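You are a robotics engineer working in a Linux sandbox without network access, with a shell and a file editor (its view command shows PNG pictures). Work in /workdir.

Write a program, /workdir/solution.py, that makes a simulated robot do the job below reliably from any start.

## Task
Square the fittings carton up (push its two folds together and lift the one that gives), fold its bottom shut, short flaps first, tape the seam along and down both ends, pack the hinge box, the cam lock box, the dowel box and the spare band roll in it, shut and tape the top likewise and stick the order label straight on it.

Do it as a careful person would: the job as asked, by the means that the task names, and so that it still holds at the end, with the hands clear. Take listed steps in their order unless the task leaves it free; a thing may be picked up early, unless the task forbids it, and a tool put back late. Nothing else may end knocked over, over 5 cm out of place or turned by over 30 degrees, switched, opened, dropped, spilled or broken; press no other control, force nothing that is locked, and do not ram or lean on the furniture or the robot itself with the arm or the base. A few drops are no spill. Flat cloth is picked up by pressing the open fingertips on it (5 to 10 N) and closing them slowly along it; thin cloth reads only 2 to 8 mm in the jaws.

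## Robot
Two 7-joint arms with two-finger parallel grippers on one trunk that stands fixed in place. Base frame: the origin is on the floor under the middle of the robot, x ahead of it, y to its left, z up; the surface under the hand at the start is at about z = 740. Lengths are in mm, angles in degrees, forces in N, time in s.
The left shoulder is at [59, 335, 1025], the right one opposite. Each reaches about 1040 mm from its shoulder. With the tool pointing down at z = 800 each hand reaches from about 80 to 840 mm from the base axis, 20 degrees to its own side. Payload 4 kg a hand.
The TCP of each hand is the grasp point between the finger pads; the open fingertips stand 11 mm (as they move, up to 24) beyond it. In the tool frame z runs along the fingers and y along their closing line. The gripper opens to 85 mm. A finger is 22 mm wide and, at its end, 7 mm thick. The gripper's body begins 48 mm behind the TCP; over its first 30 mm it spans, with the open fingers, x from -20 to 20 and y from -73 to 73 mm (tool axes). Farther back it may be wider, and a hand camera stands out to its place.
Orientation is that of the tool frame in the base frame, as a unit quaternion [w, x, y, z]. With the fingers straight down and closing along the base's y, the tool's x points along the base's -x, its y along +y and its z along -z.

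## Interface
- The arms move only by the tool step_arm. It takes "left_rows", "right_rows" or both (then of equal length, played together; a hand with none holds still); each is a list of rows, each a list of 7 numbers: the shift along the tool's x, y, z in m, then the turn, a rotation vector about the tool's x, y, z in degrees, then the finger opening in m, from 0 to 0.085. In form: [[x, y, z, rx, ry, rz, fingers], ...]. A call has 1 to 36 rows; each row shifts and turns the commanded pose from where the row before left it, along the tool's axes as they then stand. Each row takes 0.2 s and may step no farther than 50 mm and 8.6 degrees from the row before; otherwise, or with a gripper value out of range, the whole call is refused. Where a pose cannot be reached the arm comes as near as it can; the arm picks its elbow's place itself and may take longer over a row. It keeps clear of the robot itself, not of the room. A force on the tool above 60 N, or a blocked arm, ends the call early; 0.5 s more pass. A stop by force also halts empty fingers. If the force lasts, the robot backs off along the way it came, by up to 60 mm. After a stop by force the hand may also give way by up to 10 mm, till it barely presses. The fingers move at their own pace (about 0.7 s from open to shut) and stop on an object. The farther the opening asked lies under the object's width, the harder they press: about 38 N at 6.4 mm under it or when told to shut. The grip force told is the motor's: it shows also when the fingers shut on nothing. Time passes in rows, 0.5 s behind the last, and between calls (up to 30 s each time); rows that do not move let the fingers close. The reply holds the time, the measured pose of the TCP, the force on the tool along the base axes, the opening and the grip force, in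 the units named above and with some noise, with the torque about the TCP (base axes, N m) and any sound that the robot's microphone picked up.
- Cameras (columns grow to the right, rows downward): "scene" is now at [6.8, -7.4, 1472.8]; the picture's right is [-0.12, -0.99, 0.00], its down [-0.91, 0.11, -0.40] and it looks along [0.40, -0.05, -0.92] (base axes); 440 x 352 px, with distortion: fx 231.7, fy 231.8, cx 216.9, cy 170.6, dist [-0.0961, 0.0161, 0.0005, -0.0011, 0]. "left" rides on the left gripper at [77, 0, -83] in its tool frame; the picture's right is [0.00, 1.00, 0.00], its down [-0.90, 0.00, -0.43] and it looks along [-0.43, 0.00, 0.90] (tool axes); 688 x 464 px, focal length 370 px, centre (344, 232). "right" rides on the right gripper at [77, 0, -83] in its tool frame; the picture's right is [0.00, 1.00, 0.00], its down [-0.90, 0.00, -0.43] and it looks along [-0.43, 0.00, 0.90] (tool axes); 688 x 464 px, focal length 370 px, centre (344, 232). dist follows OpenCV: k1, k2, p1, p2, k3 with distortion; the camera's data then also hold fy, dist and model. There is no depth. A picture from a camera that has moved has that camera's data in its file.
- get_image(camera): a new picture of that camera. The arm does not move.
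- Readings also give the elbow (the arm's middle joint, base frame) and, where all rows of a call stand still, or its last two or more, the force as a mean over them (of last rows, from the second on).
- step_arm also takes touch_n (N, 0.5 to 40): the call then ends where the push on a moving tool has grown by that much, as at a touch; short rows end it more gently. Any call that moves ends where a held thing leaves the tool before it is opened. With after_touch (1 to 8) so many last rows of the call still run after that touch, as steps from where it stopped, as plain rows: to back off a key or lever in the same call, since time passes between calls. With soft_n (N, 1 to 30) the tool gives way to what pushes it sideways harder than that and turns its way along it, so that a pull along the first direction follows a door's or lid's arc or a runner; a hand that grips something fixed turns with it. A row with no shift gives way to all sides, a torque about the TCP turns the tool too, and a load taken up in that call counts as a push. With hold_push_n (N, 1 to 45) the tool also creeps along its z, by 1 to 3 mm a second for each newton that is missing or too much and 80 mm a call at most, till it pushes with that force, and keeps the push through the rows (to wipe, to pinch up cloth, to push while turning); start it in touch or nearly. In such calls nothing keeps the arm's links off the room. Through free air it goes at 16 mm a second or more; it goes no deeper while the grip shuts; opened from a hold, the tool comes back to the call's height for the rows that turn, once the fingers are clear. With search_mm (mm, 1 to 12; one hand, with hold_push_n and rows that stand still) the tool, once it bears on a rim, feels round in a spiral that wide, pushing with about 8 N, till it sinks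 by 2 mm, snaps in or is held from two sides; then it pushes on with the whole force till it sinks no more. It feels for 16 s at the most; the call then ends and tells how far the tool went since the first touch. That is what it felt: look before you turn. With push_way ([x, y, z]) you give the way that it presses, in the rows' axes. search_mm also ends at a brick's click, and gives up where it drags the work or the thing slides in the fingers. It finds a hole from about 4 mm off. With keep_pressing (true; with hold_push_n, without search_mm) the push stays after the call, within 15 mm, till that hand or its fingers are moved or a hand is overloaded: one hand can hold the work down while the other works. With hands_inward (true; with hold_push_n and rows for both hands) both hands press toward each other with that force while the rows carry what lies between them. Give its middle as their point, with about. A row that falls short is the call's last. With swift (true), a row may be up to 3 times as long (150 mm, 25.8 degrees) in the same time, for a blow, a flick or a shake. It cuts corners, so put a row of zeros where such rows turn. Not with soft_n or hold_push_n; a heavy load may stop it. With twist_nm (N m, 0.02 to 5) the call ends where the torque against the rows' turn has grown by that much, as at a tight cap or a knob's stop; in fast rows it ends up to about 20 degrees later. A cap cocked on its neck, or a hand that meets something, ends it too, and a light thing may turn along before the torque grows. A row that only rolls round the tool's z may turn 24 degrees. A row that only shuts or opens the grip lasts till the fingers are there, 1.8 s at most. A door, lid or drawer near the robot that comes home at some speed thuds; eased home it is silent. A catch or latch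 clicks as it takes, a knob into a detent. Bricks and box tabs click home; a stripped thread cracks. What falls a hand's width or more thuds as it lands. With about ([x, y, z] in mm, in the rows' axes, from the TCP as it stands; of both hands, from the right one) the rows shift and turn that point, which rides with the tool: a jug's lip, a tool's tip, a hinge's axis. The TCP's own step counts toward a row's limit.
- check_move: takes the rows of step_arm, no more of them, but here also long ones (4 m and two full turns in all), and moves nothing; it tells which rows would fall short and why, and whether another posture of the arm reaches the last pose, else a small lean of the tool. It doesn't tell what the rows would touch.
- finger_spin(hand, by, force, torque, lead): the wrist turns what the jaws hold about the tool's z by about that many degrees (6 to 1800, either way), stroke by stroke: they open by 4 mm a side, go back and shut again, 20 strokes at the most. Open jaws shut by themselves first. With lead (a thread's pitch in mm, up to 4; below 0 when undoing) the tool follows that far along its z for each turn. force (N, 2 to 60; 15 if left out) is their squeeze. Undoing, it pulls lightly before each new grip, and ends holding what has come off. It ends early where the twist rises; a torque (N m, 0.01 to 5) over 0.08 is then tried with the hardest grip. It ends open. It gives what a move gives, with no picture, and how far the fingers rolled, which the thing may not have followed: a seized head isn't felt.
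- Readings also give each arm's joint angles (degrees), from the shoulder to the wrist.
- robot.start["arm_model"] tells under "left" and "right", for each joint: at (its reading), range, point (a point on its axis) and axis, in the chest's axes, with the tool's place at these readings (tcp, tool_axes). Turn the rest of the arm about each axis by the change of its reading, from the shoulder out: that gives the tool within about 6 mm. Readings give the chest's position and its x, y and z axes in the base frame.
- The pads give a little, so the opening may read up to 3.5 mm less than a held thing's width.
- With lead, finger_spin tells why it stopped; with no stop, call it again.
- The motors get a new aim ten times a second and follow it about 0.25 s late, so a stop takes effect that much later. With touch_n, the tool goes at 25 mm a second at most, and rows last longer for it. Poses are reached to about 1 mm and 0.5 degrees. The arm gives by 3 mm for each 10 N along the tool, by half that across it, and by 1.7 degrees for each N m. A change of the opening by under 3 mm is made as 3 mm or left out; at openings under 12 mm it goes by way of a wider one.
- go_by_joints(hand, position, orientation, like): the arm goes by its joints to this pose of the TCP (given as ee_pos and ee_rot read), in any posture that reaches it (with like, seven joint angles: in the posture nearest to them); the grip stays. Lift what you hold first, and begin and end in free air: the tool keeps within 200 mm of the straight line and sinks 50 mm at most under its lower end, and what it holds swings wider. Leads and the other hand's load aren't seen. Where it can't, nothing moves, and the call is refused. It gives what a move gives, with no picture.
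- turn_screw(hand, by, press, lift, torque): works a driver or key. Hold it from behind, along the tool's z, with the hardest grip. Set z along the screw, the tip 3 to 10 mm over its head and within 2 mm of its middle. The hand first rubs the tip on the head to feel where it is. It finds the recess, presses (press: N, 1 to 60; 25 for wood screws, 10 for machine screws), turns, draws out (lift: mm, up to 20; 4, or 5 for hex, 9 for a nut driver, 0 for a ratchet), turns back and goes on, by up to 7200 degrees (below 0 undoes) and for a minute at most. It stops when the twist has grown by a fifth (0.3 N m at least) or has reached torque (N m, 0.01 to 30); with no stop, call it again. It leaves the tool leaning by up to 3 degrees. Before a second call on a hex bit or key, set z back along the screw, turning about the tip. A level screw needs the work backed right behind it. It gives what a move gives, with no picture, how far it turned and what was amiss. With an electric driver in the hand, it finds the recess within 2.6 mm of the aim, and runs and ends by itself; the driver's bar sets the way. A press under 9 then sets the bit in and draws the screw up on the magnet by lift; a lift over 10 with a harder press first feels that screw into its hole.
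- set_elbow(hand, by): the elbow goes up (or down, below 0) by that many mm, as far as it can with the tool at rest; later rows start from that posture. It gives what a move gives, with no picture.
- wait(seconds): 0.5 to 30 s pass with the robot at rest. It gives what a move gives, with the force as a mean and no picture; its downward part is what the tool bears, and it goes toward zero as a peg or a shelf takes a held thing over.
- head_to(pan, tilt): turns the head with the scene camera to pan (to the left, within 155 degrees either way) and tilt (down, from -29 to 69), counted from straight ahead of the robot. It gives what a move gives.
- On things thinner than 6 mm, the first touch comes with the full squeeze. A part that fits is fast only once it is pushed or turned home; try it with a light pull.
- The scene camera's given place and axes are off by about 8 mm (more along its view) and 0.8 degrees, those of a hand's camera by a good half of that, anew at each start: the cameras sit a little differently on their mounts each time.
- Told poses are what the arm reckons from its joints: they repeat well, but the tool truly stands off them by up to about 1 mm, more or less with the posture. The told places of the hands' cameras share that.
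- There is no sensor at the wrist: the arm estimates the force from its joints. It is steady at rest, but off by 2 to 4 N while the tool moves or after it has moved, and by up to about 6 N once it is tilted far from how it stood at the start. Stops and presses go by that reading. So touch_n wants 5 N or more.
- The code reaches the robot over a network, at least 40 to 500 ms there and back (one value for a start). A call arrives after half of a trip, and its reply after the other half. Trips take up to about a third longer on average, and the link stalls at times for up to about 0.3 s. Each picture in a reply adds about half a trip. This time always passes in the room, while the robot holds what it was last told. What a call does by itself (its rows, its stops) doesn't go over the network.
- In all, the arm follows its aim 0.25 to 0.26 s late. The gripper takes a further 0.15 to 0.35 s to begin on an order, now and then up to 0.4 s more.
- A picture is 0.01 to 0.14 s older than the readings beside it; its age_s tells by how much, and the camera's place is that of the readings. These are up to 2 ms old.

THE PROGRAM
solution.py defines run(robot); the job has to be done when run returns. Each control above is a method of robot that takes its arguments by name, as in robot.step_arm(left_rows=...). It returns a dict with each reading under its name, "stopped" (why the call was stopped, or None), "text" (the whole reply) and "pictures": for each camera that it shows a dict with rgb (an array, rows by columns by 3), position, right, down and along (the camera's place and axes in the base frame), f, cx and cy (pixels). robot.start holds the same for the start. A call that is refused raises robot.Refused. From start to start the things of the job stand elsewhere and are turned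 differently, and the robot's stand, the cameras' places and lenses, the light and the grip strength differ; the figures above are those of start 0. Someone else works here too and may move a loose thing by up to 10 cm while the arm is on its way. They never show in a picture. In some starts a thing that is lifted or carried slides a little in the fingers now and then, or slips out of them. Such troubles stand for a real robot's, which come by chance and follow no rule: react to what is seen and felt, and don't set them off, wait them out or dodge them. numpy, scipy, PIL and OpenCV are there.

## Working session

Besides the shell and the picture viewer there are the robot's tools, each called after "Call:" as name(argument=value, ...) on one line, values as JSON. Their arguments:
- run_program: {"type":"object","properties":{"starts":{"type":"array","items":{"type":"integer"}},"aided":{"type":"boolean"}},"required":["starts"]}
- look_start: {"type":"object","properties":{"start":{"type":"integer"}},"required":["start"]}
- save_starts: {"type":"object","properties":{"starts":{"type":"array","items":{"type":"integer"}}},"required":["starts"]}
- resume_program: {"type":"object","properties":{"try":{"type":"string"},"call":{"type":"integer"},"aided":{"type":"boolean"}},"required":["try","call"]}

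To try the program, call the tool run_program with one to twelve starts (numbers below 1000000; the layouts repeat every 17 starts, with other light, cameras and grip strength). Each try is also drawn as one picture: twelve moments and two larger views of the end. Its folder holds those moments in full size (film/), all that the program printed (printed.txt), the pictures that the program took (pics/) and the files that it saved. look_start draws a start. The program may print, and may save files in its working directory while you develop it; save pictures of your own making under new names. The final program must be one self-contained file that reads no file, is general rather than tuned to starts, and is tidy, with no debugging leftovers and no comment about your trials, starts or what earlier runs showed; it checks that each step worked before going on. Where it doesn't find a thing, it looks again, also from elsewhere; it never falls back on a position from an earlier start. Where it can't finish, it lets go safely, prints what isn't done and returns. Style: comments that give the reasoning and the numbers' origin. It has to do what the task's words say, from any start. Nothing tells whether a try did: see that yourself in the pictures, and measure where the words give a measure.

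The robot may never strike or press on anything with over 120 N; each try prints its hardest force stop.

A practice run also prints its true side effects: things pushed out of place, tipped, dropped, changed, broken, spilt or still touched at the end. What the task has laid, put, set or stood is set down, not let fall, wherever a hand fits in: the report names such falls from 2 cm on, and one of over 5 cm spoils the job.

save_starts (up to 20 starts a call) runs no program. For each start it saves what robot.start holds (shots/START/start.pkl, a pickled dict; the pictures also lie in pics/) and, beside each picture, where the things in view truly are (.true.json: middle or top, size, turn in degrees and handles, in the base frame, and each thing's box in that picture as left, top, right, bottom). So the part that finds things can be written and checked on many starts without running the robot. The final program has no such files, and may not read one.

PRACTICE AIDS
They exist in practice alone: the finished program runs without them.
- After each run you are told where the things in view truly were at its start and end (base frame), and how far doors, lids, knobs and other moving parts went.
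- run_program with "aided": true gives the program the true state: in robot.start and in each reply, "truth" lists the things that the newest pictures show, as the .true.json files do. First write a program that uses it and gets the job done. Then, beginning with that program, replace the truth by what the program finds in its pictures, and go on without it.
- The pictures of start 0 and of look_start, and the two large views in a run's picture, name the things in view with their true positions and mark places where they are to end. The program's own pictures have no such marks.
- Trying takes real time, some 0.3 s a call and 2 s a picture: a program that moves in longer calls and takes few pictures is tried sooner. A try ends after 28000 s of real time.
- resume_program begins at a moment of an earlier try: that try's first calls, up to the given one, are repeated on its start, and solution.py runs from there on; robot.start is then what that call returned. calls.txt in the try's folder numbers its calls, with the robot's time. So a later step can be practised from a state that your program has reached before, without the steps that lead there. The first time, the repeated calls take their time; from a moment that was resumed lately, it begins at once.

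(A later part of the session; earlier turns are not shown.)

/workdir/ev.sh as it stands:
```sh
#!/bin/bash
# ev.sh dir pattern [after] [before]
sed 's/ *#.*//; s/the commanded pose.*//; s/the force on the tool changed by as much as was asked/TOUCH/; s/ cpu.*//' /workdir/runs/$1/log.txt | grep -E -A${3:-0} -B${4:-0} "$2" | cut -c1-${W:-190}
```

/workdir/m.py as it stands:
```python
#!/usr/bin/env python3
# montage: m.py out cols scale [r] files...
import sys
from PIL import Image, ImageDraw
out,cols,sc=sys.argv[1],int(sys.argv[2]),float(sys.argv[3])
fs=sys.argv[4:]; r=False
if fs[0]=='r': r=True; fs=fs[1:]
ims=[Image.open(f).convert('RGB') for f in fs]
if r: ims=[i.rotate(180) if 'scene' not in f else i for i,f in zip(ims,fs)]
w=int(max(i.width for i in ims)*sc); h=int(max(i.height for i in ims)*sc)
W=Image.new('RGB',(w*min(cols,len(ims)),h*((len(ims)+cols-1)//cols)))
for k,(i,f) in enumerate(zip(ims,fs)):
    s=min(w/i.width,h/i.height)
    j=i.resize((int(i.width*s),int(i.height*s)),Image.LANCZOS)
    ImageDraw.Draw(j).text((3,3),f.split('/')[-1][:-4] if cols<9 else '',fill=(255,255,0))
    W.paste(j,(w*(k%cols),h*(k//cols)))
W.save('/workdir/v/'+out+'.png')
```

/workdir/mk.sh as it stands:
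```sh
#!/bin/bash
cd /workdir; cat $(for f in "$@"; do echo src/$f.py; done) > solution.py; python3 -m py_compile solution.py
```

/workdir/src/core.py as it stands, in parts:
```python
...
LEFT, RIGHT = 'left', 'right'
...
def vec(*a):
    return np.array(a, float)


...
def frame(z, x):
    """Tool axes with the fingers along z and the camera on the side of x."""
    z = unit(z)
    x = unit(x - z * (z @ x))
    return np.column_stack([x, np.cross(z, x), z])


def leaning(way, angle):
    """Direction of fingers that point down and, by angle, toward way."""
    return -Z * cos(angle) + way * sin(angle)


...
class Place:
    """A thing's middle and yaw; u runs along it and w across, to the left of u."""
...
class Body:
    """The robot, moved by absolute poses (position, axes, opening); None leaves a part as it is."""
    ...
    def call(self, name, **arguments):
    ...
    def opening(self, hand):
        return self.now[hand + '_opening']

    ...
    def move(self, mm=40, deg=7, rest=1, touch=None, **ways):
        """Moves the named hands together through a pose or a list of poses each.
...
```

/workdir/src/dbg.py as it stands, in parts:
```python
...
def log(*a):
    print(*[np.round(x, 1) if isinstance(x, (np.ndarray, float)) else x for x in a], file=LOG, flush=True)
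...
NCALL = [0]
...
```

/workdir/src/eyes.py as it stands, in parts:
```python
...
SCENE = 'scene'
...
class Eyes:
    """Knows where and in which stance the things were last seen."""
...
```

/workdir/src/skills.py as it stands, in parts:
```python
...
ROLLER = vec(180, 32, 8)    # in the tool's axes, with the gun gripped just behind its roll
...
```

View /workdir/v/a.png

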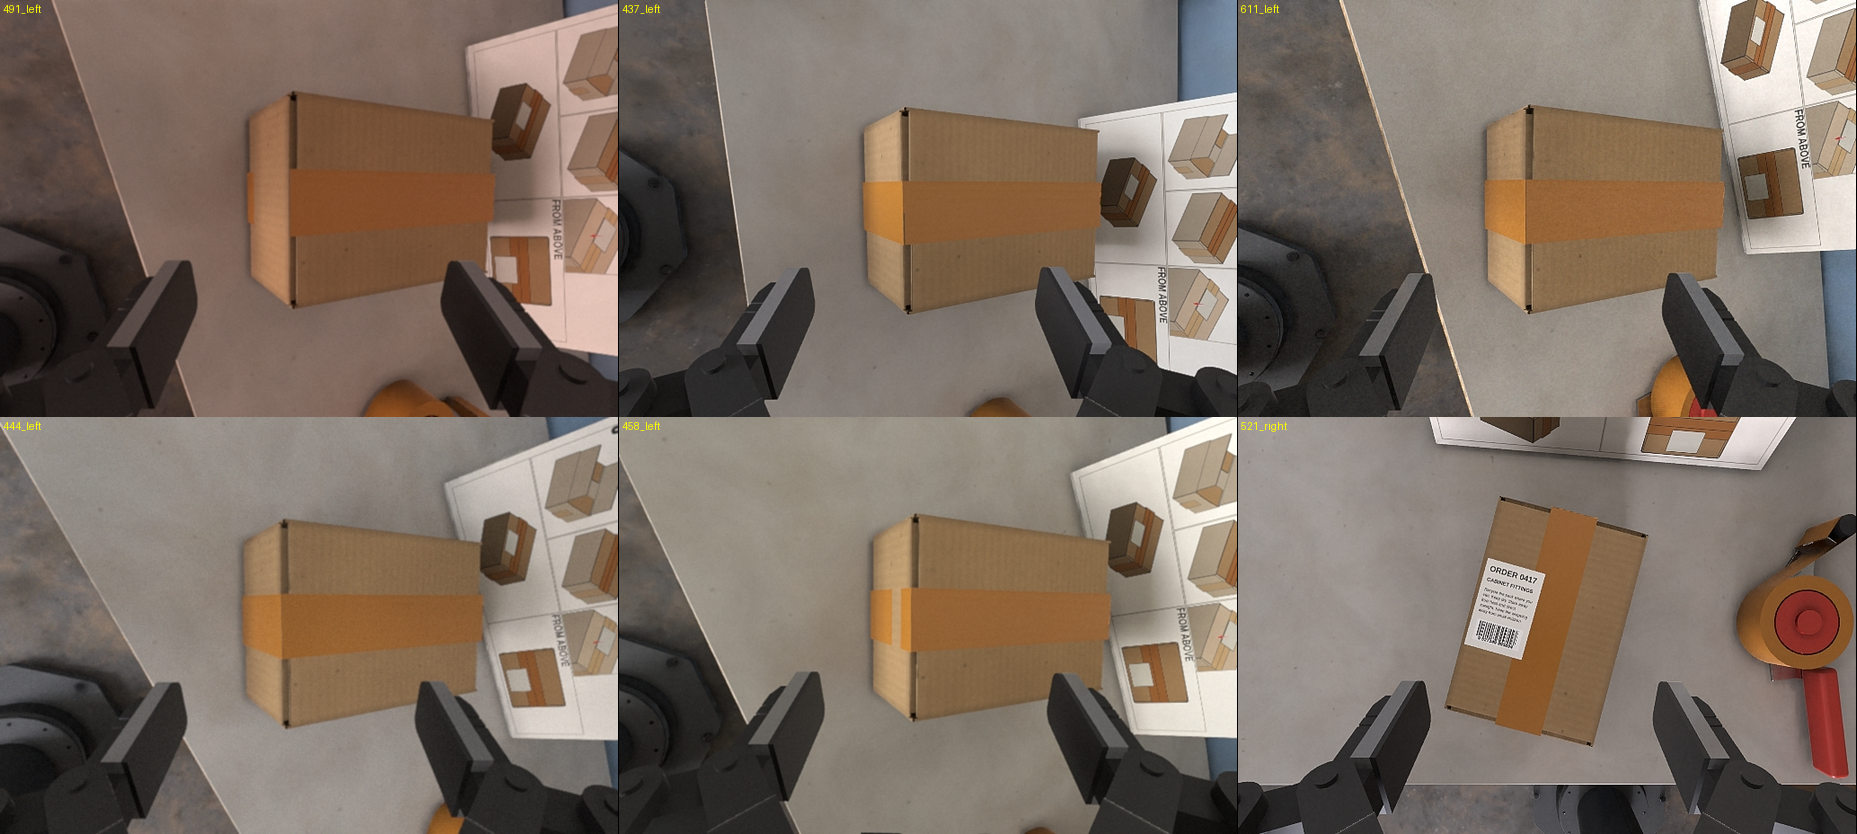

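```bash
cd /workdir && for s in 0 1 8 9 10 14; do echo "--- $s"; W=170 ./ev.sh 047_start$s "tape_seam:12(62|64|66|77|78|80|84)|bare_seam 0" | sed 's/| [0-9,-]* y\(-*[0-9]*\) t90 W 8.*T [0-9. ]*/\1 /; s/| [0-9,-]* y\(-*[0-9]*\) t90 W 9.*T [0-9. ]*/\1 /; s/tape_seam:12//; s/r\[[0-9 -]*\]//; s/rip/r/g; s/, //g' | paste - - - - - - - - - | sed 's/\t/\n   /3; s/\t/\n   /3' ; done
```

```text
--- 0
206 62   e[-1 0 -1] F[0 -1 -9] g22/38 -25 	207 64   e[3 -3 0] F[5 -3 -7] g22/38 -25 r	208 66   e[-1 -1 5] F[1 -1 0] g22/38 -25 rrr
   --
   216 77   e[1 -1 4] F[2 -2 0] g22/38 -25 rrrrr	217 77   e[0 -0 1] F[2 -1 -0] g22/38 -25 rrr	218 78   e[-3 1 -4] F[-3 1 -7] g22/38 -25 r	219 80   e[-3 1 -3] F[-4 -0 -7] g22/38 -25 rr	220 84   e[-2 0 -4] F[-2 -1 -7] g22/38 -25 snap
--	  -> bare_seam 0.0 0.0	
   
   				
--- 1
155 62   e[1 1 0] F[-3 -0 -6] g22/20 -15 	156 64   e[4 -2 0] F[3 0 -4] g22/20 -15 r	157 66   e[1 -1 4] F[-1 -0 3] g22/21 -15 r
   --
   166 77   e[-0 1 5] F[-1 1 4] g22/21 -15 rrrrr	167 77   e[-1 -1 -0] F[-2 -1 1] g22/21 -15 rrr	168 78   e[-4 -0 -4] F[-7 1 -3] g22/21 -15 r	169 80   e[-4 -0 -5] F[-6 0 -4] g22/21 -15 	170 84   e[-1 -0 -2] F[-7 2 -5] g23/21 -15 snap
--	  -> bare_seam 0.0 0.2	--
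   419 62   e[0 -0 1] F[-2 0 -3] g22/21 -15 
   420 64   e[4 -4 1] F[3 -2 -4] g22/21 -15 r	421 66   e[0 -1 4] F[-0 1 1] g22/21 -15 rr	--	430 77   e[0 -1 5] F[-1 -0 6] g22/21 -15 rrrrr	431 77   e[-1 0 1] F[-3 -0 2] g22/21 -15 rrr
432 78   e[-3 1 -1] F[-7 2 -3] g22/22 -15 	433 80   e[-3 1 -0] F[-6 2 -3] g22/21 -15 	434 84   e[-1 1 -0] F[-6 2 -5] g22/21 -15 snap
   --
     -> bare_seam 0.0 1.0				
--- 8
141 62   e[-0 1 -0] F[1 -3 -6] g22/44 -5 	142 64   e[4 -2 1] F[8 -3 -6] g22/44 -5 r	143 66   e[0 0 4] F[3 -4 1] g22/44 -5 rr
   --
   151 77   e[-0 1 4] F[4 -4 2] g22/44 -5 rrrrr	152 77   e[-1 1 1] F[3 -5 2] g22/44 -5 rrr	153 78   e[-4 1 -2] F[-2 -3 -5] g22/44 -5 r	154 80   e[-3 1 -2] F[-3 -2 -4] g22/44 -5 rr	155 84   e[-3 1 -2] F[-3 -3 -6] g22/43 -5 snap
--	  -> bare_seam 0.0 0.0	--
   359 62   e[1 -1 0] F[1 -4 -6] g22/44 -5 
   360 64   e[3 -2 2] F[6 -4 -6] g22/43 -5 r	361 66   e[2 -1 5] F[2 -4 1] g22/44 -5 rr	--	369 77   e[1 1 5] F[2 -4 3] g22/45 -5 rrrrr	370 77   e[-0 0 1] F[2 -3 2] g22/44 -5 rrr
371 78   e[-4 1 -3] F[-4 -2 -5] g22/44 -5 r	372 80   e[-4 1 -3] F[-4 -3 -4] g22/44 -5 rrsnapr	373 84   e[-2 1 -2] F[-3 -4 -7] g22/44 -5 snap
   --
     -> bare_seam 0.0 0.0				
--- 9
128 62   e[-0 1 1] F[-0 -1 -4] g22/42 -16 	129 64   e[4 -2 2] F[6 -2 -5] g22/43 -16 r	130 66   e[1 -0 4] F[2 0 3] g22/43 -16 rr
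   --
   138 77   e[1 1 5] F[3 -1 4] g22/43 -15 rrrrr	139 77   e[0 1 2] F[2 -2 3] g22/43 -15 rrr	140 78   e[-3 1 -4] F[-4 0 -3] g22/42 -15 r	141 80   e[-3 1 -3] F[-3 -1 -2] g22/43 -15 rr	142 84   e[-2 1 -2] F[-5 0 -6] g22/43 -15 snap
--	  -> bare_seam 0.0 0.0	--
   543 62   e[1 -0 0] F[1 -1 -4] g22/43 -15 
   544 64   e[4 -3 1] F[6 -1 -3] g22/43 -15 r	545 66   e[0 -0 4] F[2 -1 3] g22/43 -15 r	--	553 77   e[-0 -1 5] F[2 -2 6] g22/43 -15 rrrrr	554 77   e[-1 0 2] F[2 -1 3] g22/43 -15 rrr
555 78   e[-5 1 -4] F[-4 1 -2] g22/42 -15 r	556 80   e[-4 0 -4] F[-3 0 -3] g22/43 -15 rrsnapr	557 84   e[-3 1 -4] F[-3 0 -5] g22/43 -15 snap
   --
     -> bare_seam 0.0 0.0				
--- 10
145 62   e[-1 -0 1] F[1 -2 -4] g22/29 -25 	146 64   e[3 -3 1] F[5 -3 -3] g22/29 -25 r	147 66   e[-0 -1 6] F[2 -2 6] g22/29 -25 rrr
   --
   155 77   e[-0 -1 5] F[3 -2 5] g22/28 -25 rrrrr	156 77   e[-1 0 0] F[2 -2 3] g22/29 -25 rrr	157 78   e[-4 1 -5] F[-2 1 -3] g22/29 -25 r	158 80   e[-3 1 -4] F[-2 0 -2] g22/29 -25 rr	159 84   e[-2 1 -3] F[-2 1 -4] g22/29 -25 snap
--	  -> bare_seam 0.0 0.0	--
   372 62   e[0 -0 -0] F[2 0 -5] g22/29 -25 
   373 64   e[3 -3 1] F[5 -2 -3] g22/29 -25 r	374 66   e[0 -1 6] F[3 -1 3] g22/29 -25 rrr	--	382 77   e[0 -1 4] F[2 1 4] g22/29 -25 rrrrr	383 77   e[-0 0 1] F[2 -1 2] g22/28 -25 rrr
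384 78   e[-3 1 -2] F[-3 0 -4] g22/28 -25 	385 80   e[-3 1 -2] F[-3 1 -5] g22/29 -25 r	386 84   e[-2 0 -1] F[-2 2 -5] g22/29 -25 snaprsnap
   --
     -> bare_seam 0.0 0.0				
--- 14
159 62   e[-1 -0 -0] F[-5 2 4] g22/24 -20 	160 64   e[3 -4 1] F[-0 0 2] g22/24 -20 r	161 66   e[-0 -1 3] F[-2 4 10] g22/24 -20 rr
   --
   169 77   e[-0 -0 4] F[-3 3 11] g22/24 -20 rrrrr	170 77   e[-1 -1 0] F[-4 2 9] g22/23 -20 rrr	171 78   e[-4 0 -5] F[-9 4 3] g22/23 -20 r	172 80   e[-4 0 -4] F[-9 5 2] g22/24 -20 rr	173 84   e[-3 0 -4] F[-8 4 1] g22/24 -20 snap
--	  -> bare_seam 0.0 0.0	--
   383 62   e[-0 -0 -0] F[-4 3 0] g22/24 -20 
   384 64   e[3 -3 1] F[2 3 3] g22/24 -20 r	385 66   e[-0 -0 4] F[-4 5 10] g22/24 -20 rr	--	393 77   e[1 -1 5] F[-3 3 9] g22/24 -20 rrrrr	394 77   e[-1 -0 2] F[-3 3 8] g22/24 -20 rrr
395 78   e[-2 1 -2] F[-9 5 3] g22/23 -20 r	396 80   e[-3 1 -2] F[-9 6 2] g22/24 -20 	397 84   e[-2 -0 -1] F[-10 5 0] g22/24 -20 snaprsnap
   --
     -> bare_seam 0.0 0.2				
```

```bash
cd /workdir && cat > src/e6.py <<'EOF'
def run(robot):
    body = Body(robot); eyes = Eyes(body); NCALL[0] = 169
    box = Place(573, 100, 864, -15)
    p, R = body.pose(RIGHT); P = p + R @ ROLLER
    log('roller', (P - box.middle) @ np.array([box.u, box.w, Z]).T)
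    def pose(du, dz, lean):
        R = frame(box.w, leaning(box.u, lean))
        return P + du * box.u + dz * Z - R @ ROLLER, R
    def go(*pts, **k):
        body.move(right=[pose(*q) for q in pts], **{**dict(mm=4, deg=2.5, rest=3), **k})
        log('    ', pts[-1], 'torque', np.round(vec(*body.now['right_wrist_torque']) @ body.pose(RIGHT)[1], 2).tolist(), 'open', body.opening(RIGHT))
    def pic():
        body.call('get_image', camera=RIGHT); body.call('get_image', camera=SCENE)
    log('torque', vec(*body.now['right_wrist_torque']) @ R); pic()
    go((0, 30, 53)); go((0, 0, 53))
    go((3, 0, 53)); go((3, 30, 53)); go((3, 0, 53)); pic()
    go((-14, 0, 53)); go((-14, 0, 70)); pic()
    go((0, 0, 70)); pic(); go((0, 30, 70)); go((0, 0, 70))
    go((3, 0, 70)); go((3, 30, 70)); go((3, 0, 70)); pic()
EOF
./mk.sh core eyes skills job dbg e6
```

```text
(no output)
```

Call:
resume_program(try="047_start1", call=169, aided=true)

```text
start 1: the program ran to its end; ended at 477 s after 23 calls; force stops 0; side effects: pk carton back bottom is still touched; pk gun is still touched; picture: runs/048_start1/film.png
truly, at the start (base frame, mm): fittings carton middle [520.0, 139.0, 742.0], turned -33.0 degrees; hinge box middle [747.0, 512.0, 757.0], turned 147.0 degrees; fittings carton inside top [497.0, 104.0, 818.0], turned -33.0 degrees; cam lock box middle [571.0, 311.0, 755.0], turned 144.0 degrees; dowel box middle [563.0, 412.0, 756.0], turned -104.0 degrees; spare band roll middle [613.0, 569.0, 751.0], turned 129.0 degrees; order label middle [489.0, -318.0, 815.0], turned -114.0 degrees; fittings carton left top flap middle [535.0, 227.0, 748.0], turned to 0.0 degrees (shut 90.0, open 0.0); fittings carton left bottom flap middle [446.0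, 89.0, 748.0], turned to 0.0 degrees (shut 90.0, open 0.0); fittings carton front bottom flap middle [473.0, 66.0, 742.0], turned to 0.0 degrees (shut 90.0, open 0.0); fittings carton front top flap middle [567.0, 211.0, 742.0], turned to 0.0 degrees (shut 90.0, open 0.0); red tape gun middle [557.0, -135.0, 769.0], turned 7.0 degrees; fittings carton back bottom flap middle [599.0, -15.0, 751.0], turned to 0.0 degrees (shut 90.0, open 0.0); fittings carton left wall middle [490.0, 158.0, 748.0], turned to 2.0 degrees (shut 90.0, open 0.0); fittings carton back wall middle [646.0, 58.0, 751.0], turned to 178.0 degrees (shut 90.0, open 0.0)
truly, at the end (base frame, mm): fittings carton middle [573.0, 101.0, 864.0], turned -15.0 degrees; hinge box middle [747.0, 512.0, 757.0], turned 147.0 degrees; fittings carton inside top [593.0, 175.0, 906.0], turned -15.0 degrees; cam lock box middle [451.0, 592.0, 755.0], turned -180.0 degrees; dowel box middle [446.0, 472.0, 756.0], turned 180.0 degrees; spare band roll middle [613.0, 569.0, 751.0], turned 129.0 degrees; order label middle [489.0, -318.0, 815.0], turned -114.0 degrees; fittings carton back bottom flap middle [604.0, 212.0, 912.0], turned to 90.3 degrees (shut 90.0, open 0.0); fittings carton back wall middle [614.0, 249.0, 864.0], turned to 90.3 degrees (shut 90.0, open 0.0); red tape gun middle [383.0, 226.0, 942.0], turned -8.0 degrees; fittings carton left bottom flap middle [522.0, 194.0, 908.0], turned to 90.0 degrees (shut 90.0, open 0.0); fittings carton front bottom flap middle [583.0, 138.0, 912.0], turned to 90.2 degrees (shut 90.0, open 0.0); fittings carton left wall middle [485.0, 205.0, 864.0], turned to 89.7 degrees (shut 90.0, open 0.0); fittings carton back top flap middle [614.0, 249.0, 778.0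], turned to 0.4 degrees (shut 90.0, open 0.0); fittings carton left top flap middle [485.0, 205.0, 782.0], turned to -0.0 degrees (shut 90.0, open 0.0); fittings carton front top flap middle [573.0, 102.0, 778.0], turned to 1.5 degrees (shut 90.0, open 0.0)
truly, parts that move: fittings carton left top flap turns from 90 (shut) to 0 (open) degrees: 0 at the start, 0 to 0 on the way, -0 at the end; fittings carton left bottom flap turns from 90 (shut) to 0 (open) degrees: 0 at the start, 0 to 129.7 on the way, 90 at the end; fittings carton front bottom flap turns from 90 (shut) to 0 (open) degrees: 0 at the start, 0 to 90.6 on the way, 90.2 at the end; fittings carton front top flap turns from 90 (shut) to 0 (open) degrees: 0 at the start, -0.7 to 4.9 on the way, 1.5 at the end; fittings carton back bottom flap turns from 90 (shut) to 0 (open) degrees: 0 at the start, 0 to 90.3 on the way, 90.3 at the end; fittings carton left wall turns from 90 (shut) to 0 (open) degrees: 2 at the start, 2 to 135 on the way, 89.7 at the end; fittings carton back wall turns from 90 (shut) to 0 (open) degrees: 178 at the start, 45 to 178 on the way, 90.3 at the end; fittings carton back top flap turns from 90 (shut) to 0 (open) degrees: 0 at the start, -0.7 to 0.8 on the way, 0.4 at the end
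```

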